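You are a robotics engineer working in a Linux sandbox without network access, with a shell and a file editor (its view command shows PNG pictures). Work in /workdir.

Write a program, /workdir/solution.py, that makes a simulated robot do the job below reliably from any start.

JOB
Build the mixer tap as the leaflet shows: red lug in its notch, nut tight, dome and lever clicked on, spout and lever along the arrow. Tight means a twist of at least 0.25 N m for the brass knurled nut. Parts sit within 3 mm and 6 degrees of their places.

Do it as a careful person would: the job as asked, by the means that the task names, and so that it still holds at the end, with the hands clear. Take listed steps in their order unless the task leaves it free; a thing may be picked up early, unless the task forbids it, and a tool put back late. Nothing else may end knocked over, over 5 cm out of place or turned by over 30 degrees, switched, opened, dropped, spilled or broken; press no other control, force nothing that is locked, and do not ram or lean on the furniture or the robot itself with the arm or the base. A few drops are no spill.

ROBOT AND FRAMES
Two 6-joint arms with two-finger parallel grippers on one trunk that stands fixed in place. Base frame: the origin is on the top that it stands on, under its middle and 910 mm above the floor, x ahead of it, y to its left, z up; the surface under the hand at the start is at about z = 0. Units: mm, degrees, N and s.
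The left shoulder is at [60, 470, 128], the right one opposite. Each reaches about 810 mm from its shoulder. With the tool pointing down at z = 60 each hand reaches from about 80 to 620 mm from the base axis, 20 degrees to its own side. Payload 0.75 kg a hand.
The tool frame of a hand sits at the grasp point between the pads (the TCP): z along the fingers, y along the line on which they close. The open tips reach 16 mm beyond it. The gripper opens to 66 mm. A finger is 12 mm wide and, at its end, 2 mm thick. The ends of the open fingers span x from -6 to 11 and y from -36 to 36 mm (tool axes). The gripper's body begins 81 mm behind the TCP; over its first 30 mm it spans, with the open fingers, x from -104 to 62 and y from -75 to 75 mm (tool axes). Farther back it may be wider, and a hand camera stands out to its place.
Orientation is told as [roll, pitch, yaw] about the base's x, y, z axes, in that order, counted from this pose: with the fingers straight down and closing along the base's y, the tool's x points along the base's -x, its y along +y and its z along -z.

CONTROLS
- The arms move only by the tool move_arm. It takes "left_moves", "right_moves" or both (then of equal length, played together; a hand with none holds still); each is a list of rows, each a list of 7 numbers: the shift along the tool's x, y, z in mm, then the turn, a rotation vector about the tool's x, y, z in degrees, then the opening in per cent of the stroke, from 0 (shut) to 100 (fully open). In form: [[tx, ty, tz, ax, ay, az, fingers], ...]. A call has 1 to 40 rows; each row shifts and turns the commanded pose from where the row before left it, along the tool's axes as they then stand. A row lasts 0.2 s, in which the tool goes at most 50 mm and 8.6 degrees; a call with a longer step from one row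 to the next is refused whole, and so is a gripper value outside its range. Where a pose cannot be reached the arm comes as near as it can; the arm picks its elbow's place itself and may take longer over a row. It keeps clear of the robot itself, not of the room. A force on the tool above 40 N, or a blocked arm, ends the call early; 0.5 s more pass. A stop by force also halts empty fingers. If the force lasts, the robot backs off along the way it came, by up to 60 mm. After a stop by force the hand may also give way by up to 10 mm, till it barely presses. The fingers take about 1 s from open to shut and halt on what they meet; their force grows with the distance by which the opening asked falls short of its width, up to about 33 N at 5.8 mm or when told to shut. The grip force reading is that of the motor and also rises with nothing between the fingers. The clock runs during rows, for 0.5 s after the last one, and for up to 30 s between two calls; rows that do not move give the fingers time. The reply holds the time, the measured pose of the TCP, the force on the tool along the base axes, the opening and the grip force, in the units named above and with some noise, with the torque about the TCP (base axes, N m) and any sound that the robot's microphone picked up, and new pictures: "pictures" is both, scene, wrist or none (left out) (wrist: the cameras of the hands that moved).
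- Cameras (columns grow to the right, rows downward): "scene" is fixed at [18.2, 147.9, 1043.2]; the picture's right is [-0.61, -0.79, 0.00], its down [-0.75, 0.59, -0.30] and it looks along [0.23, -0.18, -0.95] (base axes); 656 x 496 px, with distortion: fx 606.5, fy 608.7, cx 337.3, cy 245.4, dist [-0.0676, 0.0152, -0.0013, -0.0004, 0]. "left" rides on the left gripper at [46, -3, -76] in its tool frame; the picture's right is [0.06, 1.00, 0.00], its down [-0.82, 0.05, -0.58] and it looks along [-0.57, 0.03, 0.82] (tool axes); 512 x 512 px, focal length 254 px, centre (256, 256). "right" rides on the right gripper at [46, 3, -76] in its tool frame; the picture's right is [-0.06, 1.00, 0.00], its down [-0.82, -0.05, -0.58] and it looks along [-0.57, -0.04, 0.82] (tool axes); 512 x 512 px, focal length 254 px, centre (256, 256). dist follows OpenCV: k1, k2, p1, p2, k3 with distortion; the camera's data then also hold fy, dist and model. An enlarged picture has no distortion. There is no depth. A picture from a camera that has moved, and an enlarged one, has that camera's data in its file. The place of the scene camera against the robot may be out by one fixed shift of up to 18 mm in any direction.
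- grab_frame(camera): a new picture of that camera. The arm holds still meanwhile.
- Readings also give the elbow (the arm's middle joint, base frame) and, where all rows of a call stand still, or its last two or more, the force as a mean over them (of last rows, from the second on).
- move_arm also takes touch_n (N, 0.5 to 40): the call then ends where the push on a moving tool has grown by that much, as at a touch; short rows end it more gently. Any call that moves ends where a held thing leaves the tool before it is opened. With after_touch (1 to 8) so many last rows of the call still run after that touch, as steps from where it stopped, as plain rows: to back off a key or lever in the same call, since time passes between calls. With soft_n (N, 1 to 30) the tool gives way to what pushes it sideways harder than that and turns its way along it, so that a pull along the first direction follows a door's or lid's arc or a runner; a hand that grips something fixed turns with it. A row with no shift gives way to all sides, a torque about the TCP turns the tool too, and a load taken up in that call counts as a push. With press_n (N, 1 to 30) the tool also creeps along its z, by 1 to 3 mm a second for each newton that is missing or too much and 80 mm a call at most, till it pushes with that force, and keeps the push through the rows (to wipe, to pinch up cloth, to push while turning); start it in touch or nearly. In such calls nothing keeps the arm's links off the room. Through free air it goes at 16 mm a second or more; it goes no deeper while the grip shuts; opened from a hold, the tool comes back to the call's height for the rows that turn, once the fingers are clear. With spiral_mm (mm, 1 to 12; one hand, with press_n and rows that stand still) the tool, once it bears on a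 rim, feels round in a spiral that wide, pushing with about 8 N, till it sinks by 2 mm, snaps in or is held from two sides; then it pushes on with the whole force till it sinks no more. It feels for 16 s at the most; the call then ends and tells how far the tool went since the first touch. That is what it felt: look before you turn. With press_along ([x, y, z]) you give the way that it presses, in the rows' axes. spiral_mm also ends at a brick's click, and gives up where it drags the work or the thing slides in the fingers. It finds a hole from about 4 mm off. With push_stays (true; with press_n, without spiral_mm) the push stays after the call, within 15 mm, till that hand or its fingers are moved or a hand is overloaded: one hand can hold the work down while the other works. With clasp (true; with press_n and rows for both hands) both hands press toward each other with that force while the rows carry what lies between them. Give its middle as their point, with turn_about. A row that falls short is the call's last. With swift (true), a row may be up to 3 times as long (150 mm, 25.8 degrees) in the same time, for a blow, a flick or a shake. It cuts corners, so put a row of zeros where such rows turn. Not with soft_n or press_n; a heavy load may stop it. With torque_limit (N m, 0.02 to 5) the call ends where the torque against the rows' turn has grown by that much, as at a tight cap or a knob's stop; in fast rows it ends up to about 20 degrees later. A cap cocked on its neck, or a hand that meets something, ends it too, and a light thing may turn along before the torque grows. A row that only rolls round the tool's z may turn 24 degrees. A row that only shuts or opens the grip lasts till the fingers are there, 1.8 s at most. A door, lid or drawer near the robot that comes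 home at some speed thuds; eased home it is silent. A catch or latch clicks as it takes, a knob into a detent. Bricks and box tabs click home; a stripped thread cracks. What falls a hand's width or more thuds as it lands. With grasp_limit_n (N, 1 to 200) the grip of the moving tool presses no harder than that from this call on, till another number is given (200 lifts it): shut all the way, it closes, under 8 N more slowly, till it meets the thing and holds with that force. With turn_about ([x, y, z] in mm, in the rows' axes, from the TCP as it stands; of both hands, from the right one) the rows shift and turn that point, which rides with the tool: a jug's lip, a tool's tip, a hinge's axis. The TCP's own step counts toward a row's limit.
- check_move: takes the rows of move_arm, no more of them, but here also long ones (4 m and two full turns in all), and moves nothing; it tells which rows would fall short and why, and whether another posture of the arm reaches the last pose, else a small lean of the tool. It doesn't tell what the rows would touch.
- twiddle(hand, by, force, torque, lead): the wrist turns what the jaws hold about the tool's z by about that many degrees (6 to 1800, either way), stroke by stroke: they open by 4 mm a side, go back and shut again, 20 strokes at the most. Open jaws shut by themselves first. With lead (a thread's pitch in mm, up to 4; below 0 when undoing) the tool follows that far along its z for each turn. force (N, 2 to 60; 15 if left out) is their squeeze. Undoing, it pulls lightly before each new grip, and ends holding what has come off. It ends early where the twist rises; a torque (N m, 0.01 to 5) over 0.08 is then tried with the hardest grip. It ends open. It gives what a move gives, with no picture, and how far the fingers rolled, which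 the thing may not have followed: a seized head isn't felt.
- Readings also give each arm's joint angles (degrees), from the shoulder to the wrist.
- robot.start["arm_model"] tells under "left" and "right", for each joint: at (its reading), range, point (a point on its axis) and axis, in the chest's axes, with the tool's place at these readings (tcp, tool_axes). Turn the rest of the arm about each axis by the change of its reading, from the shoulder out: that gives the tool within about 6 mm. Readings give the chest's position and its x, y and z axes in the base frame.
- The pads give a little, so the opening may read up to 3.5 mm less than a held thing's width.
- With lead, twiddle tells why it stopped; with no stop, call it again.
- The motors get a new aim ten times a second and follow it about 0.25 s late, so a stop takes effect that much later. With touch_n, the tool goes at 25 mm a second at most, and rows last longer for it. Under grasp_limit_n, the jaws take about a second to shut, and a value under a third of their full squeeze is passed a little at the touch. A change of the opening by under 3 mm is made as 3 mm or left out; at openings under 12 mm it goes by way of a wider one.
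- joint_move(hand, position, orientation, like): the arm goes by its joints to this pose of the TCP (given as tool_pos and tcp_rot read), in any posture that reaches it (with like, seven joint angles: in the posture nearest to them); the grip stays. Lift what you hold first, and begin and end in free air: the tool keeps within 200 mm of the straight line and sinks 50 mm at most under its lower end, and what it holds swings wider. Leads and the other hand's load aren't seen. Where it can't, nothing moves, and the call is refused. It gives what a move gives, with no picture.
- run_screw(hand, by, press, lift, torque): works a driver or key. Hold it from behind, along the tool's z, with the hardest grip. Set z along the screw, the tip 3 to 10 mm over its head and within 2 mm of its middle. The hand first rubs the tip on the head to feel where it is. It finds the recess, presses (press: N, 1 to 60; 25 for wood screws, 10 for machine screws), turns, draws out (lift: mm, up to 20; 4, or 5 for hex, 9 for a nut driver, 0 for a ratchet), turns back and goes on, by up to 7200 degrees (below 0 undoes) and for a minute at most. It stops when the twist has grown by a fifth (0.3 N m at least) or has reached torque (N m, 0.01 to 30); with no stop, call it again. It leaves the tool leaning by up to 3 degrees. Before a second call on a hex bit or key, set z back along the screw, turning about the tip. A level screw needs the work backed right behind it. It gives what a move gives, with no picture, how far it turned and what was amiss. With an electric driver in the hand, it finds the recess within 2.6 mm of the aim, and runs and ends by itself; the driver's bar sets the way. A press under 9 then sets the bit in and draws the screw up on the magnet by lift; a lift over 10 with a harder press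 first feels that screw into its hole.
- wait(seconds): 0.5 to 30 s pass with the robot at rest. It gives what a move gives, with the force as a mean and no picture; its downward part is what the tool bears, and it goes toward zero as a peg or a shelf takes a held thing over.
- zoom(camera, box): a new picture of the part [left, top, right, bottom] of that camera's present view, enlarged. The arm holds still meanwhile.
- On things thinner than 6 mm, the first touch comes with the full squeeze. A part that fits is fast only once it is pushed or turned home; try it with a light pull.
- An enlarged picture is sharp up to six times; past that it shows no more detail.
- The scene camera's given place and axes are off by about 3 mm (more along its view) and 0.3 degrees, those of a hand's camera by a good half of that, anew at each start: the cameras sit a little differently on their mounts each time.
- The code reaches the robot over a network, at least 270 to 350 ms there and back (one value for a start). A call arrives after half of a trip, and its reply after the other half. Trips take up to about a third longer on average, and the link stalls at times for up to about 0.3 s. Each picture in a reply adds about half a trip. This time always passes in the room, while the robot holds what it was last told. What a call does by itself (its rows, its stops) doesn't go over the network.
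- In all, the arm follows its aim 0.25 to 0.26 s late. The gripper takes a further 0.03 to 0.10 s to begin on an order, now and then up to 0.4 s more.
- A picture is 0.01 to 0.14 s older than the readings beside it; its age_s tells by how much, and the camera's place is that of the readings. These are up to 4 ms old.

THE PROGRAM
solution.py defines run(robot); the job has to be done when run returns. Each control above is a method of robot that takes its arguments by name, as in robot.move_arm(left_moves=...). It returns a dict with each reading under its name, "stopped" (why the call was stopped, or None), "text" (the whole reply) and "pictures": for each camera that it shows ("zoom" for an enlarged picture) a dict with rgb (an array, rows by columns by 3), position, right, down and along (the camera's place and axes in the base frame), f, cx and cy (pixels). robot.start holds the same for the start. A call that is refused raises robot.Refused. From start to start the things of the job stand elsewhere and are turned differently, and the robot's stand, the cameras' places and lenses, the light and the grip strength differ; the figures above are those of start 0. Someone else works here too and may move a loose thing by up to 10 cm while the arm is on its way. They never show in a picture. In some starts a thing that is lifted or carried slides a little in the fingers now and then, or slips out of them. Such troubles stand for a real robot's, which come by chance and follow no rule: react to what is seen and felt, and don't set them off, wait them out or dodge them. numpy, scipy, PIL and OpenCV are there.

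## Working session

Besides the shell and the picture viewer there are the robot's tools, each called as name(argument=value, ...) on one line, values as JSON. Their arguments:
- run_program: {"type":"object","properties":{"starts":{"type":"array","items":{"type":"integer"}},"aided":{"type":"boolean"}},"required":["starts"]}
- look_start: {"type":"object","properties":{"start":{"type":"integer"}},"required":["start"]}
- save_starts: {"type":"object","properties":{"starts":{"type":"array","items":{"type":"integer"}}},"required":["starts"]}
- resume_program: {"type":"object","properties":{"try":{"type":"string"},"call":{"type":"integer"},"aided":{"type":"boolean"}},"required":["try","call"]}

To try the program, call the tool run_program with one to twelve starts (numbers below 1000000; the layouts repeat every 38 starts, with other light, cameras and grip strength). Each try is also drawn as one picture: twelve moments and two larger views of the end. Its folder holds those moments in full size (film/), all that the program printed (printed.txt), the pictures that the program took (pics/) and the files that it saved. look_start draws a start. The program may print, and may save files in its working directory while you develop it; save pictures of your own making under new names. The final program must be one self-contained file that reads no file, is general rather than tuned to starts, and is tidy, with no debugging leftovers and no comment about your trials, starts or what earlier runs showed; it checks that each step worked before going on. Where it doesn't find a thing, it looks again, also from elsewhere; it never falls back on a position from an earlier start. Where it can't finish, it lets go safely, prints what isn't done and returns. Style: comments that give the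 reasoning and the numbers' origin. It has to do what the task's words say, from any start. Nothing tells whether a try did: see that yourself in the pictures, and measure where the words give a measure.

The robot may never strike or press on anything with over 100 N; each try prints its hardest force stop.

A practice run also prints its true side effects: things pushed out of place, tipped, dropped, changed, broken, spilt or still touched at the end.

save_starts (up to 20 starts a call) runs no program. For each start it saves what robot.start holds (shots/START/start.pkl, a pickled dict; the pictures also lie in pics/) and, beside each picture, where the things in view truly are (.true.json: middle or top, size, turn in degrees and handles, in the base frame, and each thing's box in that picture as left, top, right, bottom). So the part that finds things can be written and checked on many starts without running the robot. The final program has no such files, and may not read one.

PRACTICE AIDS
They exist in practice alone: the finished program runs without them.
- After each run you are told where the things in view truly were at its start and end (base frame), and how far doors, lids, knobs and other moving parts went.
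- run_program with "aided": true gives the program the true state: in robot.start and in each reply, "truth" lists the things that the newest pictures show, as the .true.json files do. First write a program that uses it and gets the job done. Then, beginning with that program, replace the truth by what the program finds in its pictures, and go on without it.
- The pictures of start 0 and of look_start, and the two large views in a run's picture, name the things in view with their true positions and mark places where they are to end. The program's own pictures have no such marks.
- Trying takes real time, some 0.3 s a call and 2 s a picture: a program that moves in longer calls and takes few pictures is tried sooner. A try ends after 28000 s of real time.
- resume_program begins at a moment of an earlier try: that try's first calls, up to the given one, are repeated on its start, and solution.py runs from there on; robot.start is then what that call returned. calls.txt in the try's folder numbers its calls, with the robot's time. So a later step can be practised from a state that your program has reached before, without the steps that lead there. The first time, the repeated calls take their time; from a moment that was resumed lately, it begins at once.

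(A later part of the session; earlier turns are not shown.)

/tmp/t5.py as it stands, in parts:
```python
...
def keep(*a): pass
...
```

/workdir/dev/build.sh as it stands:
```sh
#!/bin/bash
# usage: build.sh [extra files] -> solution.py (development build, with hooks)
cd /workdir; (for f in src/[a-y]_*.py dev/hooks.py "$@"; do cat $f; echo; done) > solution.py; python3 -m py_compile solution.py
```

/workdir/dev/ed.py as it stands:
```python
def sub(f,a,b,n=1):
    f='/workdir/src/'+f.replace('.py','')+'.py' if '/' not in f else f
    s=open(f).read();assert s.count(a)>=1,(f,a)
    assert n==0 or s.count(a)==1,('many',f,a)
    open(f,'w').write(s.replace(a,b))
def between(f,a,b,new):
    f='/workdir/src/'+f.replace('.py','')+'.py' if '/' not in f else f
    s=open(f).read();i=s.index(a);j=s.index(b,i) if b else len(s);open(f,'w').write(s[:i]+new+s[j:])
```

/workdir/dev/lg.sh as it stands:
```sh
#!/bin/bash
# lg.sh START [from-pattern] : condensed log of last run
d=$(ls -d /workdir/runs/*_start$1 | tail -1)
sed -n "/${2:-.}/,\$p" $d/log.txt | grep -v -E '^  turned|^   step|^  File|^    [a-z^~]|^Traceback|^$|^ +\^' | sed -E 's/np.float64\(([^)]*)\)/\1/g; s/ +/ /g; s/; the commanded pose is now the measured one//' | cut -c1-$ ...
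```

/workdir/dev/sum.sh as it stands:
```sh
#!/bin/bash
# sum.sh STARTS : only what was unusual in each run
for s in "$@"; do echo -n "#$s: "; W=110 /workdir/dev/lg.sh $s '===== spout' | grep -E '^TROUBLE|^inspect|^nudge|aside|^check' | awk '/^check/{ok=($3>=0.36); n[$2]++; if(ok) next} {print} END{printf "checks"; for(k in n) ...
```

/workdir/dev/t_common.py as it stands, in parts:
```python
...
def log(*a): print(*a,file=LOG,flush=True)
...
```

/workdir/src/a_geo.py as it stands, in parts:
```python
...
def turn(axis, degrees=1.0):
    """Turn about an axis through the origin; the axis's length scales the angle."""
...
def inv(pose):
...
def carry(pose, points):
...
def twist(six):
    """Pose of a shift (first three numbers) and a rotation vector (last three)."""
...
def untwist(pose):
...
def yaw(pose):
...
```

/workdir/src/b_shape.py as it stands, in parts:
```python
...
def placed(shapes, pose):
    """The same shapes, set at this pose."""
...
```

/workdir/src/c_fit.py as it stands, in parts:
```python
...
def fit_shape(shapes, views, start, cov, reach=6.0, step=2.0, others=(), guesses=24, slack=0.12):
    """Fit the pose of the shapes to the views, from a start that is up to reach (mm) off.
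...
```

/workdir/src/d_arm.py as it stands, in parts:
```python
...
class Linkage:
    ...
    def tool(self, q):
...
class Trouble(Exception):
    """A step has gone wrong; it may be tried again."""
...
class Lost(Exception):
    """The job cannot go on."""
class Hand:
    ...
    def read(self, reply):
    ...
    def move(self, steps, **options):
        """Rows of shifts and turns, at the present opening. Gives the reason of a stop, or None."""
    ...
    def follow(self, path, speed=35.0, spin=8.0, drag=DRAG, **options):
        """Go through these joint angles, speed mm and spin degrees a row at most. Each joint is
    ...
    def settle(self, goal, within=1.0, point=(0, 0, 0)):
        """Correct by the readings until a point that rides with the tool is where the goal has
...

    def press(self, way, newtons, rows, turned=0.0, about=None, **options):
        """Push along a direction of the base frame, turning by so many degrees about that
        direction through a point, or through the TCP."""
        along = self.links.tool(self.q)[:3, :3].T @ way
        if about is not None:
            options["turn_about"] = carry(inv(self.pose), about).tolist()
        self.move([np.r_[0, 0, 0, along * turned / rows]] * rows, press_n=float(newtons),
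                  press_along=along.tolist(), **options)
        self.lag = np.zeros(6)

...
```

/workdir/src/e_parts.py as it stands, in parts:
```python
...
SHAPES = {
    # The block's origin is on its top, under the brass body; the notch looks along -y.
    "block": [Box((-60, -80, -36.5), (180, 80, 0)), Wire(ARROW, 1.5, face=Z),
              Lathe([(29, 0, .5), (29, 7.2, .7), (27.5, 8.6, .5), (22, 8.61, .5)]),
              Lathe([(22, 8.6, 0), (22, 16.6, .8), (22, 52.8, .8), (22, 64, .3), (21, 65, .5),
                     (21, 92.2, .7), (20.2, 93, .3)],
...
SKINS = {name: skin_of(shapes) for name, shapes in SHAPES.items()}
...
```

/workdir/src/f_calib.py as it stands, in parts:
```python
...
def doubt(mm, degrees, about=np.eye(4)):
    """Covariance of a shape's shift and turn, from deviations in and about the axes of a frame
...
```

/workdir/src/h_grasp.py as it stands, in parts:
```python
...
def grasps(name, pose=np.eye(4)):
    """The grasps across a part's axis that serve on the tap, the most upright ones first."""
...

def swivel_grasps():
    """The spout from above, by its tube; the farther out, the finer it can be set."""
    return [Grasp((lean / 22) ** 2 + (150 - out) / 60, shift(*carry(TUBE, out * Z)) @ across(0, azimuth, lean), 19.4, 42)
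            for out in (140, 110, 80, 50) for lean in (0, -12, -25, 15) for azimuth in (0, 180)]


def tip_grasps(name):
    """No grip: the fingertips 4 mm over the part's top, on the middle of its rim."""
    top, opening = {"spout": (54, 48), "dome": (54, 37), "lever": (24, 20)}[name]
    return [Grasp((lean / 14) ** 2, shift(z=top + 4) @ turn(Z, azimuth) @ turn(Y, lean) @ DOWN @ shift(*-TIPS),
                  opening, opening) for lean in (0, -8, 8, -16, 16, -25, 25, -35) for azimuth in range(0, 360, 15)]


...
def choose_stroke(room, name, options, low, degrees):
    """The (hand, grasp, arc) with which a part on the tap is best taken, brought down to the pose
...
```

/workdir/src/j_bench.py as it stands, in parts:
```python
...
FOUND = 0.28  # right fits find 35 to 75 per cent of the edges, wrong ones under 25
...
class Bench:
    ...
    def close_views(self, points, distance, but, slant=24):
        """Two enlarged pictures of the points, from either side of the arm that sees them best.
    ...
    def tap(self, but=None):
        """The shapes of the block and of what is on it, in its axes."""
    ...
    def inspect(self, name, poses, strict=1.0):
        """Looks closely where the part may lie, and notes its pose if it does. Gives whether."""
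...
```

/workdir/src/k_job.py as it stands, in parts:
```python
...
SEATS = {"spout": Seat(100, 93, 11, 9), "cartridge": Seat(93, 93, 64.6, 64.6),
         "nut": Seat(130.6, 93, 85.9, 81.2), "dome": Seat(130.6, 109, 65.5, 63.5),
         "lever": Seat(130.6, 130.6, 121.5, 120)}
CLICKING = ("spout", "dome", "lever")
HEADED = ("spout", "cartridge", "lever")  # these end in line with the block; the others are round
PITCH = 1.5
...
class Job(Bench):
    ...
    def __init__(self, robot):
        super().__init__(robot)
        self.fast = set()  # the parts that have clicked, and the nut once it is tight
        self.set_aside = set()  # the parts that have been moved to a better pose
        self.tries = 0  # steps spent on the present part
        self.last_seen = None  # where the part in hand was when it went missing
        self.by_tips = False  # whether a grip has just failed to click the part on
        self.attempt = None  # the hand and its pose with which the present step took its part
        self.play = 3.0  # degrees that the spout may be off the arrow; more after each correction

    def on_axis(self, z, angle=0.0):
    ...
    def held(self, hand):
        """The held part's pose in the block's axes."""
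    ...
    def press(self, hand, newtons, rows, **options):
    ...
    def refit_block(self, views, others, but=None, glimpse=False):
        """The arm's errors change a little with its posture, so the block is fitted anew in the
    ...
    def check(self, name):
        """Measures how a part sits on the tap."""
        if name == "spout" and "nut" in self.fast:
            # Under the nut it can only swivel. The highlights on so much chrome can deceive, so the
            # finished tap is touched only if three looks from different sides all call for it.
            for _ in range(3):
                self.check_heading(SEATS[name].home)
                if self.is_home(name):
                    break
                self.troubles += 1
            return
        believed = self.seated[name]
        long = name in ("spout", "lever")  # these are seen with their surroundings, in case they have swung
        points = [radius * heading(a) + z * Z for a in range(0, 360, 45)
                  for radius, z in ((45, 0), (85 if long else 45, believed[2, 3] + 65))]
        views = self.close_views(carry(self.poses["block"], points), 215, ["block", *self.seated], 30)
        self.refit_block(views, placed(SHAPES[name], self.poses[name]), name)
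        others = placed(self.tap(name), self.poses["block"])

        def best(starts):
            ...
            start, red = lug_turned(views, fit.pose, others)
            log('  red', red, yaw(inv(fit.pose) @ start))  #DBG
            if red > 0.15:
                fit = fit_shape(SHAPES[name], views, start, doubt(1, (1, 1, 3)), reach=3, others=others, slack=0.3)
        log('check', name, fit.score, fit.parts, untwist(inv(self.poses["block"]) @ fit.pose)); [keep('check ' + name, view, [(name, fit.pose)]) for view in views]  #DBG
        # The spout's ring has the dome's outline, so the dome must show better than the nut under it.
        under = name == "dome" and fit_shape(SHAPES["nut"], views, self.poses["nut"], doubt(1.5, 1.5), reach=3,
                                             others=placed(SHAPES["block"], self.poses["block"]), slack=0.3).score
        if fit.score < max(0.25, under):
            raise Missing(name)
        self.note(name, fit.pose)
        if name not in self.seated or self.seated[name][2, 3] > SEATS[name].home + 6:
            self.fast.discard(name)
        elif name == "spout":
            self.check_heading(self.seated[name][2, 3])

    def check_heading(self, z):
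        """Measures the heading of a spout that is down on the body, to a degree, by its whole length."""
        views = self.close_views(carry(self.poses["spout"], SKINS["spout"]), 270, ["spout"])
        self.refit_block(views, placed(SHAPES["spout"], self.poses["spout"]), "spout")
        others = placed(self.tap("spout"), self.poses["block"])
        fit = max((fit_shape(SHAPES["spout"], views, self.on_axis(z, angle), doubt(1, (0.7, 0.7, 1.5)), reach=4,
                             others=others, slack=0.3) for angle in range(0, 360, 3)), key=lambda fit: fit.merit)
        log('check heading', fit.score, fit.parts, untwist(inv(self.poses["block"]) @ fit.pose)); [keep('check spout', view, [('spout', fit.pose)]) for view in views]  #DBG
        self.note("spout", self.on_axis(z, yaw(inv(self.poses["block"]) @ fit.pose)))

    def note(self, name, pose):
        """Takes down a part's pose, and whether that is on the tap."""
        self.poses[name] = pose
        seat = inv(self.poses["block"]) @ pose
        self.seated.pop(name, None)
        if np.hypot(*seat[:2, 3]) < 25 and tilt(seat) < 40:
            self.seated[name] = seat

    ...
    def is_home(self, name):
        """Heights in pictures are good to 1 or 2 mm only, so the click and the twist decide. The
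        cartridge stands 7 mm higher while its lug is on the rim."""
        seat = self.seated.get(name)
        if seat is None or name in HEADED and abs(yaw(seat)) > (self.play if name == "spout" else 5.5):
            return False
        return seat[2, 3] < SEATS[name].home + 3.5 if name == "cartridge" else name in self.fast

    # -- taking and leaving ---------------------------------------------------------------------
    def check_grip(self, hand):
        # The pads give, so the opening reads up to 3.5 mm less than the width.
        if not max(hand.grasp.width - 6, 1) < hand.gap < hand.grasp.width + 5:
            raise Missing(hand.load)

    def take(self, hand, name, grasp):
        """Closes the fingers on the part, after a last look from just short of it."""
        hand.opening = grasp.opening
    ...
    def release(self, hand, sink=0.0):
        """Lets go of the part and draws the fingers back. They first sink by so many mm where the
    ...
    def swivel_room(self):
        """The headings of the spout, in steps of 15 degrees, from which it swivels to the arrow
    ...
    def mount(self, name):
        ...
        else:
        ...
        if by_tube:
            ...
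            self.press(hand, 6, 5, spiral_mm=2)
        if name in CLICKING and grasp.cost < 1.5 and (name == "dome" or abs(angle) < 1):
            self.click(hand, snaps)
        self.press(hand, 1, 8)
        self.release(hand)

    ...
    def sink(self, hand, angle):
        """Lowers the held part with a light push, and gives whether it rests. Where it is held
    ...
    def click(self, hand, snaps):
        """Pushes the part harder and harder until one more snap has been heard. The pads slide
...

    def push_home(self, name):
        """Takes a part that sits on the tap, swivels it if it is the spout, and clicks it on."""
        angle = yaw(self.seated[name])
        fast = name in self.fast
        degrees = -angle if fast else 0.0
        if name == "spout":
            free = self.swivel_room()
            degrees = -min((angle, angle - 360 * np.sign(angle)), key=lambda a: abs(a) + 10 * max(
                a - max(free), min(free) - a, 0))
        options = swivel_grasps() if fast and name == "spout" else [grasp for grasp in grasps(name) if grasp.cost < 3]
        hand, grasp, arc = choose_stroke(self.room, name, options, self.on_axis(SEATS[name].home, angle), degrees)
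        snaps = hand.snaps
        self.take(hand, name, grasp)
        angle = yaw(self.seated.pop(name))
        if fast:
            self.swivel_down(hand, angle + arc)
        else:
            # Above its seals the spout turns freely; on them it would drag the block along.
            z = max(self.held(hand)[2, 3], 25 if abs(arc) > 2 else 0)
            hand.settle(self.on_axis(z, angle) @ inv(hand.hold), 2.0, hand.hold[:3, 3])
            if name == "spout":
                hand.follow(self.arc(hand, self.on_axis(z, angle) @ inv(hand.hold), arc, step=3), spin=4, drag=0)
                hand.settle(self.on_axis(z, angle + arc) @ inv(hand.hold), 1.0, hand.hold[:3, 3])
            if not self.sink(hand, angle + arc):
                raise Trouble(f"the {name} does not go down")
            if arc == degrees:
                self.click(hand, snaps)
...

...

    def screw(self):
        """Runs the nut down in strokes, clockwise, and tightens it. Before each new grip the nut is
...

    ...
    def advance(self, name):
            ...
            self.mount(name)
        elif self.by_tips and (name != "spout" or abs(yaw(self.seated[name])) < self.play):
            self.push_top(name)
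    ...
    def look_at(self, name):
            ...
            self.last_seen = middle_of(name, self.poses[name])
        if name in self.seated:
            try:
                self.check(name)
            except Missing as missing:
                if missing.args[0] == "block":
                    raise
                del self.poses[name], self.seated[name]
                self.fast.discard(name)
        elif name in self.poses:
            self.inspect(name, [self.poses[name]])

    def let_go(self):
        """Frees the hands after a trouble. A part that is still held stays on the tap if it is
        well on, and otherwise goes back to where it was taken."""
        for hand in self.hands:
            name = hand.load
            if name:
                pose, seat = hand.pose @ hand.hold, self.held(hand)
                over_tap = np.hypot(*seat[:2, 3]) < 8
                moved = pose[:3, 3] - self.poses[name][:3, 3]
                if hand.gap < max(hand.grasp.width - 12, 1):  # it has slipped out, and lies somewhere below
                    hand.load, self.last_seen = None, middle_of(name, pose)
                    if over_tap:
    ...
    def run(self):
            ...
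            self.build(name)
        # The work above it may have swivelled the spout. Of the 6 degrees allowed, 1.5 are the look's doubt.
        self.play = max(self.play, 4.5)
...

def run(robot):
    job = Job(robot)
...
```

```bash
cd /workdir; W=170 dev/lg.sh 94 '===== spout' | grep -E '^check|^stroke|^HOOK|^TROUBLE|turned|top moved|^choose|^ shut' | sed -E 's/\[\(.*\)\] //; s/, .about.: array\([^)]*\)//; s/ t=[0-9.]+//' | awk '/^ block/{ if($4>1 || $NF+0>1.5 || $NF+0<-1.5) print; next} {print}' | cut -c1-130 | tail -n +50 | head -50; echo; W=170 dev/lg.sh 90 '===== spout' | grep -E '^check|^stroke|^HOOK|^TROUBLE|turned|^choose|^ shut' | sed -E 's/\[\(.*\)\] //; s/, .about.: array\([^)]*\)//; s/ t=[0-9.]+//' | cut -c1-110 | tail -n 22; grep -l "'turned'.*about" runs/0[12]*/log.txt | tr '\n' ' '
```

```text
 press 10 {'turned': 20.0} [ 11.39 -3.9 -14.95 2.85 -8.38 33.28] gap=17.2 F=[ -6.9 -13. 10.5] T=[-0.37 -0.09 -0.28]
 press 10 {'turned': 20.0} [ 13.88 -8.69 -17.07 2.72 -9.07 12.79] gap=17.2 F=[ -8.6 -12.1 10.3] T=[-0.34 -0.12 -0.58]
 block 0.4 1598 6 top moved [-1.24 -8.7 1.97] [-0.39 -0.07 1.36]
check spout 0.66 [-0.05 0.15 9.59 0.26 -0.12 9.02]
check heading 0.49 [ 0.05 0.04 10.2 -0.03 0.6 8.63]
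stroke spout -9 58.07 ('left', 'lean', 0.0, 'arc', -9)
 shut spout gap=20.3 F=[ 0.8 -6.6 0.7] T=[ 0.25 0.07 -0.03]
 press 10 {'turned': 8.632286846073669} [3.72 3.02 6.71 1.61 0.68 2.74] gap=20.3 F=[-0.8 -6.9 10.3] T=[0.16 0.07 0.3 ]
 press 10 {'turned': 1.9147575494892806} [3.31 3.11 7.27 1.81 0.76 1.04] gap=20.3 F=[-1.3 -8.3 11.4] T=[0.1 0.11 0.33]
check spout 0.63 [-0.13 -0.83 10.15 -0.03 0.39 -1.07]
check heading 0.61 [ 0.43 -0.44 10.26 0.28 -0.01 -0.81]
HOOK off by 5
stroke spout 5 55.37 ('left', 'lean', 15.0, 'arc', 5)
 shut spout gap=20.3 F=[ 1. -5.2 0.4] T=[ 0.11 0.17 -0.03]
 press 10 {'turned': -5.0} [ 1.85 1.78 8.13 2.49 -0.04 3.4 ] gap=20.3 F=[-0.5 6.5 9.8] T=[ 0.01 -0.09 -0.01]
check spout 0.63 [ 0.19 -0.48 10.14 0.19 -0.22 3.27]
check heading 0.61 [-0.17 -0.55 10.32 0.11 0.24 3.82]
stroke spout -4 53.86 ('left', 'lean', 0.0, 'arc', -4)
 shut spout gap=20.3 F=[ 0.7 -5.3 0.5] T=[-0.05 0.11 0.03]
 press 10 {'turned': 3.819010540365639} [2.47 1.86 9.28 1.55 0.21 1.36] gap=20.3 F=[ 0.3 -4.9 8.8] T=[ 0.04 -0.07 0.16]
 press 10 {'turned': 1.5151244328767746} [ 2.57 2.4 8.94 2.12 0.19 -0.24] gap=20.3 F=[-0.6 -6.9 10.9] T=[ 0.21 -0.03 0.27
check spout 0.6 [ 0.02 -0.55 10.1 0.18 0.04 -1.04]
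check heading 0.52 [ 0.08 -0.13 12.35 0.42 0.06 -0.76]
HOOK off by -6
stroke spout -6 56.56 ('left', 'lean', 15.0, 'arc', -6)
 shut spout gap=20.3 F=[ 0.4 -0.8 0.3] T=[0. 0.14 0.01]
 press 10 {'turned': 6.0} [ 3.87 0.42 7.01 1.36 -0.75 -5.29] gap=20.3 F=[ 0.2 -6.9 10.4] T=[ 0.26 -0.02 0.21]
 press 10 {'turned': 1.6399914649002767} [ 3.57 0.67 7.17 1.43 -0.55 -6.8 ] gap=20.3 F=[ 0.2 -7.3 11.3] T=[0.09 0.29 0.31
check spout 0.62 [ 0.27 -0.19 10.33 0.25 -0.23 -7.5 ]
check heading 0.55 [ 0.02 0.12 10.23 0.47 0.06 -7.5 ]
stroke spout 8 58.11 ('left', 'lean', 15.0, 'arc', 8)
 shut spout gap=20.3 F=[ 0.2 -0.1 -0.1] T=[-0.03 0.17 -0.03]
 press 10 {'turned': -7.502181706085764} [ 2.94 0.42 6.48 1.5 -0.66 -1.4 ] gap=20.3 F=[-0.8 8.8 12. ] T=[ 0.27 0.1 -0.19
 press 10 {'turned': -0.7286816116878754} [ 2.75 0.49 6.61 1.76 -0.57 -0.43] gap=20.3 F=[-0.2 5.5 11.2] T=[ 0.26 0.1 -0.
check spout 0.6 [ 0.02 -0.03 10.1 0.28 -0.17 -0.29]
check heading 0.49 [-0.36 0.4 12.37 0.25 0.07 -0.15]
HOOK off by 12
stroke spout 12 61.94 ('right', 'lean', 15.0, 'arc', 12)
 shut spout gap=20.3 F=[0.7 4.5 0.2] T=[-0.17 0.03 0. ]
 press 10 {'turned': -12.0} [ 3.56 -10.23 7.48 -2.32 -1.44 10.28] gap=20.3 F=[-0.1 5.5 10.8] T=[ 0.14 0.16 -0.25]
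 press 10 {'turned': -2.0112038221735986} [ 3.37 -10.75 8.18 -2.91 -1.24 12.95] gap=20.3 F=[ 2. 7.5 11.3] T=[-0.15 0.09 
 press 10 {'turned': 0.6605731710377256} [ 3.3 -10.16 8.12 -2.64 -1.23 13.23] gap=20.3 F=[0.1 0.3 7.9] T=[ 0.21 0.06 -0.
 press 10 {'turned': 0.9374262315949409} [ 3.31 -10.1 8.02 -2.62 -1.23 13.03] gap=20.3 F=[ 0.6 -0.9 12.5] T=[-0.09 0.07 
 press 10 {'turned': 0.7392013741399808} [ 3.22 -9.95 8.09 -2.68 -1.12 12.71] gap=20.3 F=[ 0.8 -4. 10.4] T=[-0.02 0.03 0
check spout 0.43 [-1.19 -0.79 11.64 -0.84 0.01 13.21]
check heading 0.52 [ -0.46 0.35 12.51 0.48 -0.07 -132.02]
stroke spout 132 180.54 ('left', 'lean', 0.0, 'arc', 132)
 shut spout gap=0.0 F=[ 2.2 -3.2 -0.4] T=[-0.08 -0.01 -0.05]
TROUBLE Missing('spout')
check spout 0.6 [ 0.36 -0.18 10.25 0.35 -0.24 11.75]

check heading 0.54 [ 0.5 -0.03 8.67 0.44 0.03 0.63]
HOOK off by 5
stroke spout 5 61.18 ('left', 'lean', 0.0, 'arc', 5)
 shut spout gap=20.2 F=[ 0.2 -1.3 2.2] T=[0.2 0.04 0.01]
 press 10 {'turned': -5.0} [ 3.72 -0.65 9.02 0.61 0.58 4.23] gap=20.2 F=[-4.6 15.8 12.3] T=[ 0.13 0.04 -0.23]
 press 10 {'turned': -1.6785177355411633} [4.68 0.28 8.68 0.48 0.49 6.06] gap=20.2 F=[-3.6 12.1 10.7] T=[ 0.13
check spout 0.65 [ 1.49 -0.55 8.35 -0.08 -0.88 5.66]
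check heading 0.53 [ 0.42 -0.04 8.69 0.45 -0.07 0.53]
HOOK off by -6
stroke spout -6 62.27 ('right', 'lean', 0.0, 'arc', -6)
 shut spout gap=20.2 F=[0.8 3.2 0.1] T=[ 0.08 0.06 -0.03]
 press 10 {'turned': 6.0} [ 2.82 -0.54 10.56 -0.17 1.11 -3.28] gap=20.2 F=[ -4.5 -16.7 12.9] T=[-0.08 -0.02 0.
 press 10 {'turned': 1.5296068510657221} [ 3.3 -0.99 10.12 -0.32 1.07 -4.57] gap=20.2 F=[ -4.6 -16.3 12.1] T=[
check spout 0.61 [-0.19 -0.07 8.16 -0.12 0.25 -0.79]
check heading 0.57 [ 0.23 -0.07 8.33 -0.17 -0.15 0.33]
HOOK off by 12
stroke spout 12 67.8 ('left', 'lean', 0.0, 'arc', 12)
 shut spout gap=20.2 F=[ 1.1 -3.4 0.4] T=[-0.07 0.04 -0.03]
 press 10 {'turned': -12.0} [ 6.46 1.49 7.98 1.43 0.36 11.39] gap=19.8 F=[-5.8 15.2 9.7] T=[ 0.01 -0.14 -0.13]
 press 10 {'turned': -1.3148558350117412} [ 6.93 1.69 7.59 1.66 0.4 12.5 ] gap=19.8 F=[-6. 15.7 11.4] T=[ 0.13
check spout 0.57 [ 0.33 0.02 8.25 0.33 -0.36 -0.27]
check heading 0.55 [ 0.35 -0.31 9.05 -0.17 0.03 -0.1 ]
runs/027_start54/log.txt 
```

```bash
cd /workdir; grep -E "^check|^stroke|'turned'.*about|^TROUBLE|snap|^=====" runs/027_start54/log.txt | sed -E 's/np.float64\(([^)]*)\)/\1/g; s/ +/ /g; s/\[\(.*\)\] //; s/, .about.: array\([^)]*\)//; s/ t=[0-9.]+//' | cut -c1-130 | head -40; grep -l "'turned'" runs/0[01]*/log.txt runs/0[01]*/printed.txt 2>/dev/null | tr '\n' ' '; W=170 dev/lg.sh 94 '===== spout' | grep -n -E 'snap|^stroke|^check spout' | cut -c1-140 | head -20
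```

```text
===== spout 202.1 122.5
check spout 0.56 [ 0.99 0.58 10.19 0.26 -0.79 1.37]
stroke spout -1 61.08 ('left', 'lean', 0.0, 'arc', -1)
 !! gap=52.7 F=[-6.6 12.2 24.7] T=[ 0.47 0.51 -0.03] None ['heard: snap']
check spout 0.5 [ 0.04 -0.22 8.38 -0.08 -0.23 -3.02]
stroke spout 3 62.66 ('left', 'lean', 0.0, 'arc', 3)
 press 10 {'turned': -3.0184402830627732} [ 1.04 0.58 9.71 0.47 -0.19 -2.82] gap=52.7 F=[ 0.6 0.9 12. ] T=[ 0.35 0.14 -0.34]
 press 10 {'turned': -2.916141151571793} [ 0.76 1.08 9.6 0.56 0.13 -1.91] gap=52.7 F=[0.9 1.8 8.3] T=[-0.02 0.2 -0.77]
 press 10 {'turned': -2.0060377071873745} [ 0.61 1.45 9.1 0.56 0.14 -1.51] gap=52.7 F=[0. 2.1 9.6] T=[ 0.13 -0.02 -0.91]
 press 10 {'turned': -1.606093523632552} [ 0.46 1.72 9. 0.55 0.26 -0.8 ] gap=52.7 F=[ 1.2 1.6 12.6] T=[ 0.2 0.15 -1.09]
 press 10 {'turned': -0.9021834869515715} [ 0.46 1.72 9. 0.54 0.27 -0.7 ] gap=52.7 F=[ 0.4 1.9 12.8] T=[ 0.21 0.23 -1.25]
 press 10 {'turned': -0.8021129645395604} [ 0.35 1.71 9. 0.54 0.38 -0.4 ] gap=53.0 F=[ 1.3 4. 14.3] T=[ 0.25 0.36 -1.32]
check spout 0.52 [ 0.22 -0.33 8.6 -0.15 -0.46 -3.05]
===== cartridge 368.2 283.9
check cartridge 0.55 [-0.4 -0.19 63.9 0.55 0.26 1.34]
===== nut 375.6 432.7
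check nut 0.52 [ 0.19 -0.37 87.15 -5.69 -2.05 29.87]
check nut 0.46 [-0.17 -0.26 87.18 -5. -2.24 30.01]
check nut 0.5 [-0.15 -0.28 87.09 -5.21 -2.44 29.36]
check nut 0.57 [ 0.06 -0.47 84.82 0.33 -0.03 29.93]
stroke nut -300 353.13 ('left', 'lean', 0.0, 'arc', -300)
check nut 0.49 [ -0.25 -0.22 80.55 0.3 1.42 -123.72]
===== dome 939.7 439.8
 !! gap=53.4 F=[-1.2 3. 19.9] T=[ 0.2 0.2 -0.09] None ['heard: snap']
check dome 0.43 [-0.12 -0.44 63.35 -1.02 -0.08 89.28]
===== lever 999.5 439.8
 !! gap=44.5 F=[-0.6 0. 21.5] T=[ 0.55 -0.03 0.06] None ['heard: snap']
check lever 0.45 [ -0.82 0.19 119.02 0.84 -1.98 -1.34]
check spout 0.44 [ 0.15 -0.2 6.93 0.18 -0.57 -2.52]
14:check spout 0.47 [(0.45, 555), (0.52, 163)] [ 0.05 -0.06 11.46 -0.39 -1.15 0.11]
17:stroke spout 174 230.3 ('right', 'lean', 0.0, 'arc', 174)
29: !! t=360.3 gap=53.4 F=[-0.9 -4.9 25.4] T=[-0.47 0.25 -0.21] None ['heard: snap']
34:check spout 0.44 [(0.42, 592), (0.5, 322), (0.35, 122)] [ -0.9 0.11 10.44 0.44 0.15 177.78]
37:stroke spout 36 86.54 ('right', 'lean', 15.0, 'arc', 36)
43:check spout 0.45 [(0.45, 587), (0.47, 169)] [ 0.65 0.1 9.76 -2. 0.3 178.76]
46:stroke spout 9 66.26 ('right', 'lean', 0.0, 'arc', 9)
52:check spout 0.54 [(0.51, 577), (0.66, 121)] [ 1.17 1.43 10.26 -3.07 -1.89 178.35]
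55:stroke spout -179 212.2 ('right', 'lean', 15.0, 'arc', -179)
70:check spout 0.58 [(0.59, 550), (0.56, 157)] [ -0.04 -0.17 8.68 -0.04 0.02 178.34]
73:stroke spout -178 220.16 ('right', 'lean', 0.0, 'arc', -178)
97:check spout 0.48 [(0.53, 598), (0.39, 276), (0.45, 123)] [ 0.84 -0.13 10.77 -0.3 0.58 172.91]
100:stroke spout -173 215.5 ('right', 'lean', 15.0, 'arc', -173)
113:check spout 0.66 [(0.65, 547), (0.69, 165)] [-0.05 0.15 9.59 0.26 -0.12 9.02]
116:stroke spout -9 58.07 ('left', 'lean', 0.0, 'arc', -9)
123:check spout 0.63 [(0.63, 571), (0.65, 225)] [-0.13 -0.83 10.15 -0.03 0.39 -1.07]
127:stroke spout 5 55.37 ('left', 'lean', 15.0, 'arc', 5)
133:check spout 0.63 [(0.63, 573), (0.64, 190)] [ 0.19 -0.48 10.14 0.19 -0.22 3.27]
136:stroke spout -4 53.86 ('left', 'lean', 0.0, 'arc', -4)
143:check spout 0.6 [(0.62, 568), (0.55, 200)] [ 0.02 -0.55 10.1 0.18 0.04 -1.04]
```

```bash
cd /workdir; cp -r src /tmp/src_before_swivel; python3 - <<'E'
exec(open('/workdir/dev/ed.py').read())
between('k_job','''        """Measures how a part sits on the tap."""''','''        believed = self.seated[name]''','''        """Measures how a part sits on the tap, and forgets its place if it is not there."""
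''')
between('k_job','''        if fit.score < max(0.25, under):''','''    def note(self, name, pose):''','''        if fit.score < max(0.25, under):
            del self.poses[name], self.seated[name]
        else:
            self.note(name, fit.pose)
        if name == "spout" and name in self.seated:
            self.check_heading()

    def check_heading(self):
        """Measures the spout's heading to a degree, by its whole length. It has to be right before
        the click: after that the block turns sooner than the spout."""
        views = self.close_views(carry(self.poses["spout"], SKINS["spout"]), 270, ["spout"])
        self.refit_block(views, placed(SHAPES["spout"], self.poses["spout"]), "spout")
        others = placed(SHAPES["block"], self.poses["block"])
        fit = max((fit_shape(SHAPES["spout"], views, self.poses["spout"] @ turn(Z, angle), doubt(1, 1.5), reach=5,
                             others=others, slack=0.3) for angle in range(-9, 10, 3)), key=lambda fit: fit.score)
        log('check heading', fit.score, fit.parts, untwist(inv(self.poses["block"]) @ fit.pose)); [keep('check spout', view, [('spout', fit.pose)]) for view in views]  #DBG
        if fit.score > FOUND:
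            self.note("spout", fit.pose)

''')
between('k_job','''        seat = self.seated.get(name)
        if seat is None or name in HEADED''','''    # -- taking and leaving''','''        seat = self.seated.get(name)
        if seat is None or name in HEADED and abs(yaw(seat)) > (5.5 if name == "cartridge" else 6):
            return False
        above = seat[2, 3] - SEATS[name].home
        return above < 3.5 if name == "cartridge" else above < 6 and name in self.fast

''')
sub('k_job','''        self.play = 3.0  # degrees that the spout may be off the arrow; more after each correction
''','')
sub('k_job','''CLICKING = ("spout", "dome", "lever")
''','')
sub('k_job','''        if name in CLICKING and grasp.cost < 1.5 and (name == "dome" or abs(angle) < 1):
''','''        if name in ("dome", "lever") and grasp.cost < 1.5:  # the spout's heading is measured first
''')
between('k_job','''    def push_home(self, name):''','''    def screw(self):''','''    def push_home(self, name):
        """Takes a part that sits on the tap, swivels it if it is the spout, and clicks it on."""
        angle, degrees = yaw(self.seated[name]), 0.0
        if name == "spout":
            free = self.swivel_room()
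            degrees = -min((angle, angle - 360 * np.sign(angle)), key=lambda a: abs(a) + 10 * max(
                a - max(free), min(free) - a, 0))
        options = [grasp for grasp in grasps(name) if grasp.cost < 3]
        hand, grasp, arc = choose_stroke(self.room, name, options, self.on_axis(SEATS[name].home, angle), degrees)
        snaps = hand.snaps
        self.take(hand, name, grasp)
        angle = yaw(self.seated.pop(name))
        # Above its seals the spout turns freely; on them it would drag the block along.
        z = max(self.held(hand)[2, 3], 25 if abs(arc) > 2 else 0)
        hand.settle(self.on_axis(z, angle) @ inv(hand.hold), 2.0, hand.hold[:3, 3])
        if name == "spout":
            hand.follow(self.arc(hand, self.on_axis(z, angle) @ inv(hand.hold), arc, step=3), spin=4, drag=0)
            hand.settle(self.on_axis(z, angle + arc) @ inv(hand.hold), 1.0, hand.hold[:3, 3])
        if not self.sink(hand, angle + arc):
            raise Trouble(f"the {name} does not go down")
        if arc == degrees:
            self.click(hand, snaps)
        self.press(hand, 1, 8)
        self.release(hand)

''')
sub('k_job','''abs(yaw(self.seated[name])) < self.play):''','''abs(yaw(self.seated[name])) < 3):''')
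between('k_job','''        if name in self.seated:
            try:
                self.check(name)''','''    def let_go(self):''','''        if name in self.seated:
            seat = self.seated[name]
            self.check(name)
            if name in self.fast:
                self.confirm_fast(name, seat)
        elif name in self.poses:
            self.fast.discard(name)
            self.inspect(name, [self.poses[name]])

    def confirm_fast(self, name, seat):
        """Chrome can deceive, so it takes three looks from different sides to overrule a click or a twist."""
        for _ in range(2):
            if not self.is_home(name):
                self.troubles += 1
                self.note(name, self.poses["block"] @ seat)
                self.check(name)
        if not self.is_home(name):
            self.fast.discard(name)
            if name in self.seated and self.seated[name][2, 3] < SEATS[name].home + 6:
                raise Lost(f"the {name} has clicked on askew")

''')
between('k_job','''        # The work above it may have swivelled the spout.''','''def run(robot):''','''

''')
between('h_grasp','''def swivel_grasps():''','''def tip_grasps(name):''','')
between('d_arm','''    def press(self, way, newtons''','''        self.move([np.r_[0, 0, 0, along''','''    def press(self, way, newtons, rows, turned=0.0, **options):
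        """Push along a direction of the base frame, turning by so many degrees about it."""
        along = self.links.tool(self.q)[:3, :3].T @ way
''')
E
grep -n "about=\|CLICKING\|self.play\|swivel_" src/*.py; sed -n '/    def advance/,$p' src/k_job.py | grep -v DBG | head -60; tail -32 src/k_job.py | head -14; dev/build.sh
```

```text
src/f_calib.py:4:def doubt(mm, degrees, about=np.eye(4)):
src/k_job.py:228:    def swivel_room(self):
src/k_job.py:244:        angles = {"spout": self.swivel_room, "lever": lambda: [0]}.get(name, lambda: range(-180, 180, 15))()
src/k_job.py:462:            free = self.swivel_room()
    def advance(self, name):
        """One step toward having this part home, and a look at what came of it."""
        self.attempt = None
        if name not in self.poses:
            return self.find(name)
        if name not in self.seated or not self.engaged(name, self.seated[name]):
            self.mount(name)
        elif self.by_tips and (name != "spout" or abs(yaw(self.seated[name])) < 3):
            self.push_top(name)
        elif name == "nut":
            self.screw()
        elif name == "cartridge":
            self.mount(name)
        else:
            self.push_home(name)
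        self.look_at(name)

    def find(self, name):
        """Finds a part that has been moved or has fallen: near its last place, on the tap, all over."""
        if self.last_seen is None or not self.search_near(name, self.last_seen):
            self.troubles += 1
            self.note(name, self.on_axis(SEATS[name].rests))
            self.look_at(name)
            if name not in self.poses:
                self.search_all(name)
        self.note(name, self.poses[name])

    def look_at(self, name):
        """Looks where the part is believed to be, and forgets that place if it is not there."""
        if name in self.poses:
            self.last_seen = middle_of(name, self.poses[name])
        if name in self.seated:
            seat = self.seated[name]
            self.check(name)
            if name in self.fast:
                self.confirm_fast(name, seat)
        elif name in self.poses:
            self.fast.discard(name)
            self.inspect(name, [self.poses[name]])

    def confirm_fast(self, name, seat):
        """Chrome can deceive, so it takes three looks from different sides to overrule a click or a twist."""
        for _ in range(2):
            if not self.is_home(name):
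                self.troubles += 1
                self.note(name, self.poses["block"] @ seat)
                self.check(name)
        if not self.is_home(name):
            self.fast.discard(name)
            if name in self.seated and self.seated[name][2, 3] < SEATS[name].home + 6:
                raise Lost(f"the {name} has clicked on askew")

    def let_go(self):
        """Frees the hands after a trouble. A part that is still held stays on the tap if it is
        well on, and otherwise goes back to where it was taken."""
        for hand in self.hands:
            name = hand.load
            if name:
                pose, seat = hand.pose @ hand.hold, self.held(hand)
                over_tap = np.hypot(*seat[:2, 3]) < 8
        raise Lost(f"the {name} is not home")

    def recover(self, name, trouble):
        """Bars the grasp that has failed, and looks again at whatever may have changed."""
        self.troubles += 1
        if self.attempt:
            self.attempt[0].barred.append(self.attempt[1])
        if isinstance(trouble, Missing) and trouble.args[0] == "block":
            self.find_block(min(self.hands, key=self.parked))
            self.refit_block(self.close_views(carry(self.poses["block"], TAP_TOP), 260, ["block", *self.seated]), [])
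        self.look_at(name)

    def run(self):
        self.map_room(self.calibrate())
```

run_program(starts=[100,101,102,103,104,105])

```text
start 100: the program ran to its end; ended at 979 s after 370 calls; force stops 0; side effects: none; picture: runs/037_start100/film.png
truly, at the start (base frame, mm): tap body block middle [284.0, -35.0, 84.0], turned -81.0 degrees; tap cartridge middle [136.0, 67.0, 33.0], turned -81.0 degrees; swivel spout middle [345.0, -298.0, 29.0], turned 100.0 degrees; brass knurled nut middle [209.0, 280.0, 23.0], turned -94.0 degrees; chrome dome cover middle [230.0, 160.0, 36.0], turned -97.0 degrees; tap lever middle [393.0, 352.0, 19.0], turned -43.0 degrees; tap parts board middle [308.0, -41.0, 40.0], turned -89.0 degrees; tap leaflet middle [601.0, -69.0, 133.0], turned -97.0 degrees
truly, at the end (base frame, mm): tap body block middle [287.0, -37.0, 84.0], turned -82.0 degrees; tap cartridge middle [277.0, 22.0, 164.0], turned -81.0 degrees; swivel spout middle [291.0, -63.0, 133.0], turned -82.0 degrees; chrome dome cover middle [279.0, 22.0, 157.0], turned -104.0 degrees; tap lever middle [285.0, -16.0, 205.0], turned -81.0 degrees
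The tap is built.

start 101: the program ran to its end; ended at 1043 s after 377 calls; force stops 0; side effects: none; picture: runs/037_start101/film.png
truly, at the start (base frame, mm): tap body block middle [188.0, 14.0, 80.0], turned -174.0 degrees; tap cartridge middle [138.0, 263.0, 42.0], turned 115.0 degrees; swivel spout middle [293.0, -228.0, 67.0], turned 2.0 degrees; brass knurled nut middle [210.0, 328.0, 19.0], turned -11.0 degrees; chrome dome cover middle [250.0, -134.0, 36.0], turned -56.0 degrees; tap lever middle [349.0, 336.0, 15.0], turned 166.0 degrees; tap parts board middle [279.0, -28.0, 40.0], turned -88.0 degrees; tap leaflet middle [577.0, -6.0, 133.0], turned -90.0 degrees
truly, at the end (base frame, mm): tap body block middle [192.0, 15.0, 80.0], turned -174.0 degrees; tap cartridge middle [247.0, 23.0, 163.0], turned -175.0 degrees; swivel spout middle [164.0, 13.0, 128.0], turned -174.0 degrees; brass knurled nut middle [248.0, 21.0, 160.0], turned 62.0 degrees; chrome dome cover middle [248.0, 21.0, 156.0], turned -46.0 degrees; tap lever middle [207.0, 16.0, 202.0], turned -172.0 degrees
The tap is built.

start 102: the program ran to its end; ended at 1042 s after 378 calls; force stops 0; side effects: none; picture: runs/037_start102/film.png
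truly, at the start (base frame, mm): tap body block middle [252.0, -44.0, 84.0], turned -14.0 degrees; tap cartridge middle [163.0, 171.0, 42.0], turned 17.0 degrees; swivel spout middle [264.0, -287.0, 30.0], turned 19.0 degrees; brass knurled nut middle [306.0, 272.0, 23.0], turned -22.0 degrees; chrome dome cover middle [273.0, 187.0, 36.0], turned -67.0 degrees; tap lever middle [426.0, 208.0, 28.0], turned -82.0 degrees; tap parts board middle [290.0, -13.0, 40.0], turned -91.0 degrees; tap leaflet middle [591.0, 25.0, 133.0], turned -84.0 degrees
truly, at the end (base frame, mm): tap body block middle [251.0, -39.0, 84.0], turned -15.0 degrees; swivel spout middle [276.0, -45.0, 133.0], turned -15.0 degrees; chrome dome cover middle [193.0, -23.0, 157.0], turned -83.0 degrees; tap lever middle [230.0, -34.0, 205.0], turned -17.0 degrees
The tap is built.

start 103: the program ran to its end; ended at 1101 s after 421 calls; force stops 0; side effects: none; picture: runs/037_start103/film.png
truly, at the start (base frame, mm): tap body block middle [233.0, -72.0, 84.0], turned -177.0 degrees; tap cartridge middle [89.0, 291.0, 18.0], turned 90.0 degrees; swivel spout middle [281.0, -315.0, 25.0], turned 118.0 degrees; chrome dome cover middle [181.0, 177.0, 36.0], turned 173.0 degrees; tap lever middle [340.0, 240.0, 28.0], turned 9.0 degrees; tap parts board middle [265.0, -26.0, 40.0], turned -94.0 degrees; tap leaflet middle [599.0, -95.0, 133.0], turned -87.0 degrees
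truly, at the end (base frame, mm): tap body block middle [238.0, -67.0, 84.0], turned -176.0 degrees; swivel spout middle [212.0, -69.0, 133.0], turned -176.0 degrees; chrome dome cover middle [298.0, -63.0, 157.0], turned 132.0 degrees; tap lever middle [259.0, -66.0, 205.0], turned -177.0 degrees
The tap is built.

start 104: the program ran to its end; ended at 1056 s after 373 calls; force stops 0; side effects: none; picture: runs/037_start104/film.png
truly, at the start (base frame, mm): tap body block middle [284.0, -44.0, 84.0], turned 132.0 degrees; tap cartridge middle [102.0, 210.0, 18.0], turned 81.0 degrees; swivel spout middle [294.0, -244.0, 67.0], turned -2.0 degrees; brass knurled nut middle [274.0, 223.0, 23.0], turned -13.0 degrees; chrome dome cover middle [310.0, 150.0, 36.0], turned -92.0 degrees; tap lever middle [372.0, 316.0, 28.0], turned 78.0 degrees; tap parts board middle [297.0, -44.0, 40.0], turned -92.0 degrees; tap leaflet middle [617.0, -45.0, 133.0], turned -87.0 degrees
truly, at the end (base frame, mm): tap body block middle [289.0, -41.0, 84.0], turned 133.0 degrees; swivel spout middle [270.0, -23.0, 133.0], turned 135.0 degrees; chrome dome cover middle [330.0, -84.0, 157.0], turned -19.0 degrees; tap lever middle [304.0, -56.0, 205.0], turned 133.0 degrees
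The tap is built.

start 105: the program ran to its end; ended at 1226 s after 412 calls; force stops 0; side effects: none; picture: runs/037_start105/film.png
truly, at the start (base frame, mm): tap body block middle [295.0, -18.0, 84.0], turned 139.0 degrees; tap cartridge middle [460.0, 385.0, 18.0], turned -8.0 degrees; swivel spout middle [317.0, -294.0, 35.0], turned 161.0 degrees; brass knurled nut middle [219.0, 248.0, 23.0], turned 114.0 degrees; chrome dome cover middle [339.0, 181.0, 36.0], turned -5.0 degrees; tap lever middle [335.0, 293.0, 28.0], turned -79.0 degrees; tap parts board middle [304.0, -17.0, 40.0], turned -91.0 degrees; tap leaflet middle [612.0, -17.0, 133.0], turned -94.0 degrees
truly, at the end (base frame, mm): tap body block middle [299.0, -13.0, 84.0], turned 141.0 degrees; swivel spout middle [278.0, 1.0, 133.0], turned 142.0 degrees; chrome dome cover middle [346.0, -51.0, 157.0], turned -48.0 degrees; tap lever middle [317.0, -27.0, 205.0], turned 140.0 degrees
The tap is built.
```

```bash
cd /workdir; cat > dev/yaws.sh <<'E'
#!/bin/bash
for s in "$@"; do echo -n "$s: "; W=170 /workdir/dev/lg.sh $s '===== spout' | sed -n '1,/===== cartridge/p' | grep -E '^check (spout|heading)|^stroke|^ press 1 ' | sed -E 's/\[\(.*\)\] //; s/ t=.*//' | awk '/^stroke/{printf "S(%s) ",$3} /^check/{gsub(/[\[\]]/,""); printf "%s(z%.0f y%.1f) ",($2=="spout"?"C":"H"),$(NF-3),$NF} /^ press/{gsub(/[\[\]]/,""); printf "p(y%.1f) ",$NF} END{print ""}'; done
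E
chmod +x dev/yaws.sh; dev/sum.sh 100 101 102 103 104 105; dev/yaws.sh 100 101 102 103 104 105
```

```text
#100: T:Missingcar|I car 0.15 0.15 466 [134 71 40.] t84 y-89|I car 0.58 0.65 794 [131 15 32.] t1 y-80|checks hea:2 nut:2 car:1 spo:2 lev:1 dom:1|
#101: check lever 0.13  [ 0.61 1.86 112.64 1.09 1.45 22.38]|I lever 0.59 0.65 985 [351 345 11.] t31 y164|checks hea:2 nut:2 car:1 spo:2 lev:2 dom:1|
#102: T:Missinglever|I lever 0.14 0.15 691 [435 219 24.] t165 y-84|I lever 0.61 0.64 1081 [400 256 24.] t0 y-86|checks hea:2 nut:3 car:1 spo:2 lev:1 dom:1|
#103: T:the robot keeps its arm from going there|I car 0.75 0.74 810 [ 93 290 17.] t90 y90|T:the robot keeps its arm from going there|I car 0.71 0.74 829 [ 93 290 17.] t89 y91|C car aside 6.69 left 35.2 60 way 0|T:the robot keeps its arm from going there|I car 0.61 0.6 786 [ 93 290 19.] t89 y91|C car aside 7.73 left 35.2 60 way 0|T:the robot keeps its arm from going there|I car 0.65 0.67 836 [ 93 290 18.] t90 y91|C car aside 10.43 left 35.2 90 way 9.6|I car 0.62 0.6 750 [ 91 296 19.] t90 y-75|T:the robot keeps its arm from going there|I car 0.6 0.65 852 [ 92 297 19.] t89 y-75|checks hea:2 nut:2 car:1 spo:2 lev:2 dom:1|
#104: T:Missingcar|I car 0.36 0.27 750 [113 206 17.] t89 y-99|C car aside 5.15 left 35.2 60 way 0|T:Missingcar|I car 0.53 0.57 820 [ 99 209 18.] t89 y79|checks hea:2 nut:2 car:1 spo:2 lev:2 dom:2|
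#105: checks hea:2 nut:3 car:1 spo:2 lev:2 dom:1|
100: C(z66 y-30.5) H(z65 y-30.6) S(31) p(y-0.4) C(z9 y0.1) H(z8 y0.2) 
101: p(y-1.3) C(z10 y-0.9) H(z10 y-1.6) S(2) p(y-0.7) C(z9 y-1.4) H(z12 y-0.3) 
102: C(z67 y-87.2) H(z68 y-86.8) S(87) p(y-0.2) C(z8 y0.3) H(z9 y-0.1) 
103: C(z54 y1.7) H(z52 y0.7) S(-1) p(y0.7) C(z9 y0.3) H(z10 y0.9) 
104: p(y0.9) C(z10 y-0.3) H(z10 y-0.8) S(1) p(y1.2) C(z9 y1.0) H(z9 y0.6) 
105: C(z29 y-5.3) H(z30 y-5.3) S(5) p(y1.8) C(z9 y1.2) H(z9 y1.6) 
```

```bash
cd /workdir; W=150 dev/lg.sh 101 '===== lever' | grep -v -E '^ (block|click)' | head -16; echo; W=150 dev/lg.sh 104 '===== cartridge' | sed -n '1,/===== nut/p' | grep -v -E '^ (block|click|recog|deeper)' | head -30;  W=150 dev/lg.sh 104 | grep '^inspect cartridge' | head -3
```

```text
===== lever 793.5 869.7
check lever 0.13 [(0.11, 421), (0.16, 382), (0.09, 58), (0.1, 57)] [ 0.61 1.86 112.64 1.09 1.45 22.38]
 recognise lever [(0.66, 31), (0.66, 31), (0.66, 31), (0.66, 31), (0.66, 31), (0.66, 31), (0.66, 31), (0.65, 31), (0.65, 31)]
inspect lever 0.59 0.65 985 mid [351. 345. 11.] tilt 31 yaw 164
choose lever 1.09 ('left', 45, 'lean', 0, 'way', 0)
 refit lever 0.61 431 0 [ 2.84 -0.6 0.11 -1.17 -0.19 -0.04]
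 shut lever t=977.9 gap=43.7 F=[-2.8 0.6 1.2] T=[ 0.1 -0.04 0.11]
 refit lever 0.53 332 0 [ 0.92 -0.29 0.92 -1. -0.7 -0.34]
 refit lever 0.51 341 0 [ 0.02 -0.23 -1.29 2.63 4.72 0.75]
 above [ 0.06 0.27 134.43 0.04 0.01 0.03] t=997.2 gap=43.4 F=[ 0.6 -3.6 -0.7] T=[ 0.08 -0.01 -0.03]
 press 5 {} [ 1.2 -1.09 132.61 0.72 0.22 0.04] t=1000.9 gap=43.4 F=[ 1.7 -3.4 4.8] T=[0.18 0.12 0.01]
 !! t=1006.0 gap=43.7 F=[ 0.4 -1.2 5.8] T=[0.35 0.1 0.02] stopped in row 5 (left hand): it sank and bears again, or is held from two sides ['the left 
 press 6 {'spiral_mm': np.int64(3)} [ 2.41 -1.98 123.22 0.91 0.36 -0.32] t=1006.0 gap=43.7 F=[ 0.4 -1.2 5.8] T=[0.35 0.1 0.02]
 press 7 {} [ 2.49 -1.95 123.21 1.05 0.4 -0.32] t=1008.0 gap=43.4 F=[ 1.8 -4.4 7.5] T=[ 0.53 0.08 -0.03]
 press 10 {} [ 2.44 -1.93 123.19 1.45 0.52 -0.21] t=1010.0 gap=43.4 F=[ 1.8 -4.5 9.8] T=[ 0.66 -0.02 -0.02]
 press 14 {} [ 2.44 -1.83 122.85 2.18 0.81 -0.19] t=1012.0 gap=43.7 F=[ 1.4 -4. 12.8] T=[ 0.68 -0.08 0.02]

===== cartridge 248.9 380.7
choose cartridge 10.66 ('left', 35.2, 'lean', 45, 'way', 4.0)
 refit cartridge 0.23 399 0 [ 0.11 1.63 -2.5 -0.1 -0.05 0.76]
 ~~~~~~~~~~^^^^^^^^^^^^^^^^^^^^^^^^^^^^^^^^^^^^^^
<run_path>.Missing: cartridge
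TROUBLE Missing('cartridge')
 red 0.5
inspect cartridge 0.36 0.27 750 mid [113. 206. 17.] tilt 89 yaw -99
choose cartridge 13.73 ('left', 35.2, 'lean', 65, 'way', 3.8)
choose cartridge aside 5.15 ('left', 35.2, 'lean', 60, 'way', 0)
 refit cartridge 0.13 407 0 [ 0.96 1.88 -0.17 -0.27 -0.2 0.73]
 ~~~~~~~~~~^^^^^^^^^^^^^^^^^^^^^^^^^^^^^^^^^^^^^^
<run_path>.Missing: cartridge
TROUBLE Missing('cartridge')
 red 0.65
inspect cartridge 0.53 0.57 820 mid [ 99. 209. 18.] tilt 89 yaw 79
choose cartridge 6.25 ('left', 35.2, 'lean', 32, 'way', 0)
 refit cartridge 0.7 371 0 [-0.31 1.95 1.18 0.11 -0.8 -2.13]
 shut cartridge t=441.9 gap=33.2 F=[-0.9 -0.9 2.6] T=[-0.03 0.02 0.02]
 refit cartridge 0.7 193 0 [-0.17 0.18 0.13 -0.2 -0.1 -0.4 ]
 refit cartridge 0.62 193 0 [-0.2 0.5 0.25 -0.06 0.03 -0.02]
 above [ 0.47 -0.13 97.13 -0.19 0.07 -0.18] t=459.7 gap=33.2 F=[ 3.1 -5.6 0.9] T=[ 0.05 0.03 -0.02]
 press 5 {} [-0.04 -0.96 64.55 0.16 0.79 0.17] t=464.2 gap=33.2 F=[ 4.4 -7. 2.1] T=[ 0.19 0.12 -0.03]
 press 1 {} [-0.26 -0.84 64.57 0.2 1. 0.12] t=466.7 gap=33.2 F=[ 3.1 -5.1 2.6] T=[ 0.16 0.08 -0.04]
 red 0.6 3.0
check cartridge 0.56 [(0.56, 131), (0.55, 119), (0.56, 178), (0.38, 43), (0.66, 66)] [-0.47 0.38 64.8 -0.2 0.48 2.82]
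===== nut 481.1 386.8
inspect cartridge 0.21 0.24 522 mid [366. 276. 21.] tilt 36 yaw 6
inspect cartridge 0.37 0.28 754 mid [114. 206. 17.] tilt 88 yaw -97
inspect cartridge 0.36 0.27 750 mid [113. 206. 17.] tilt 89 yaw -99
```

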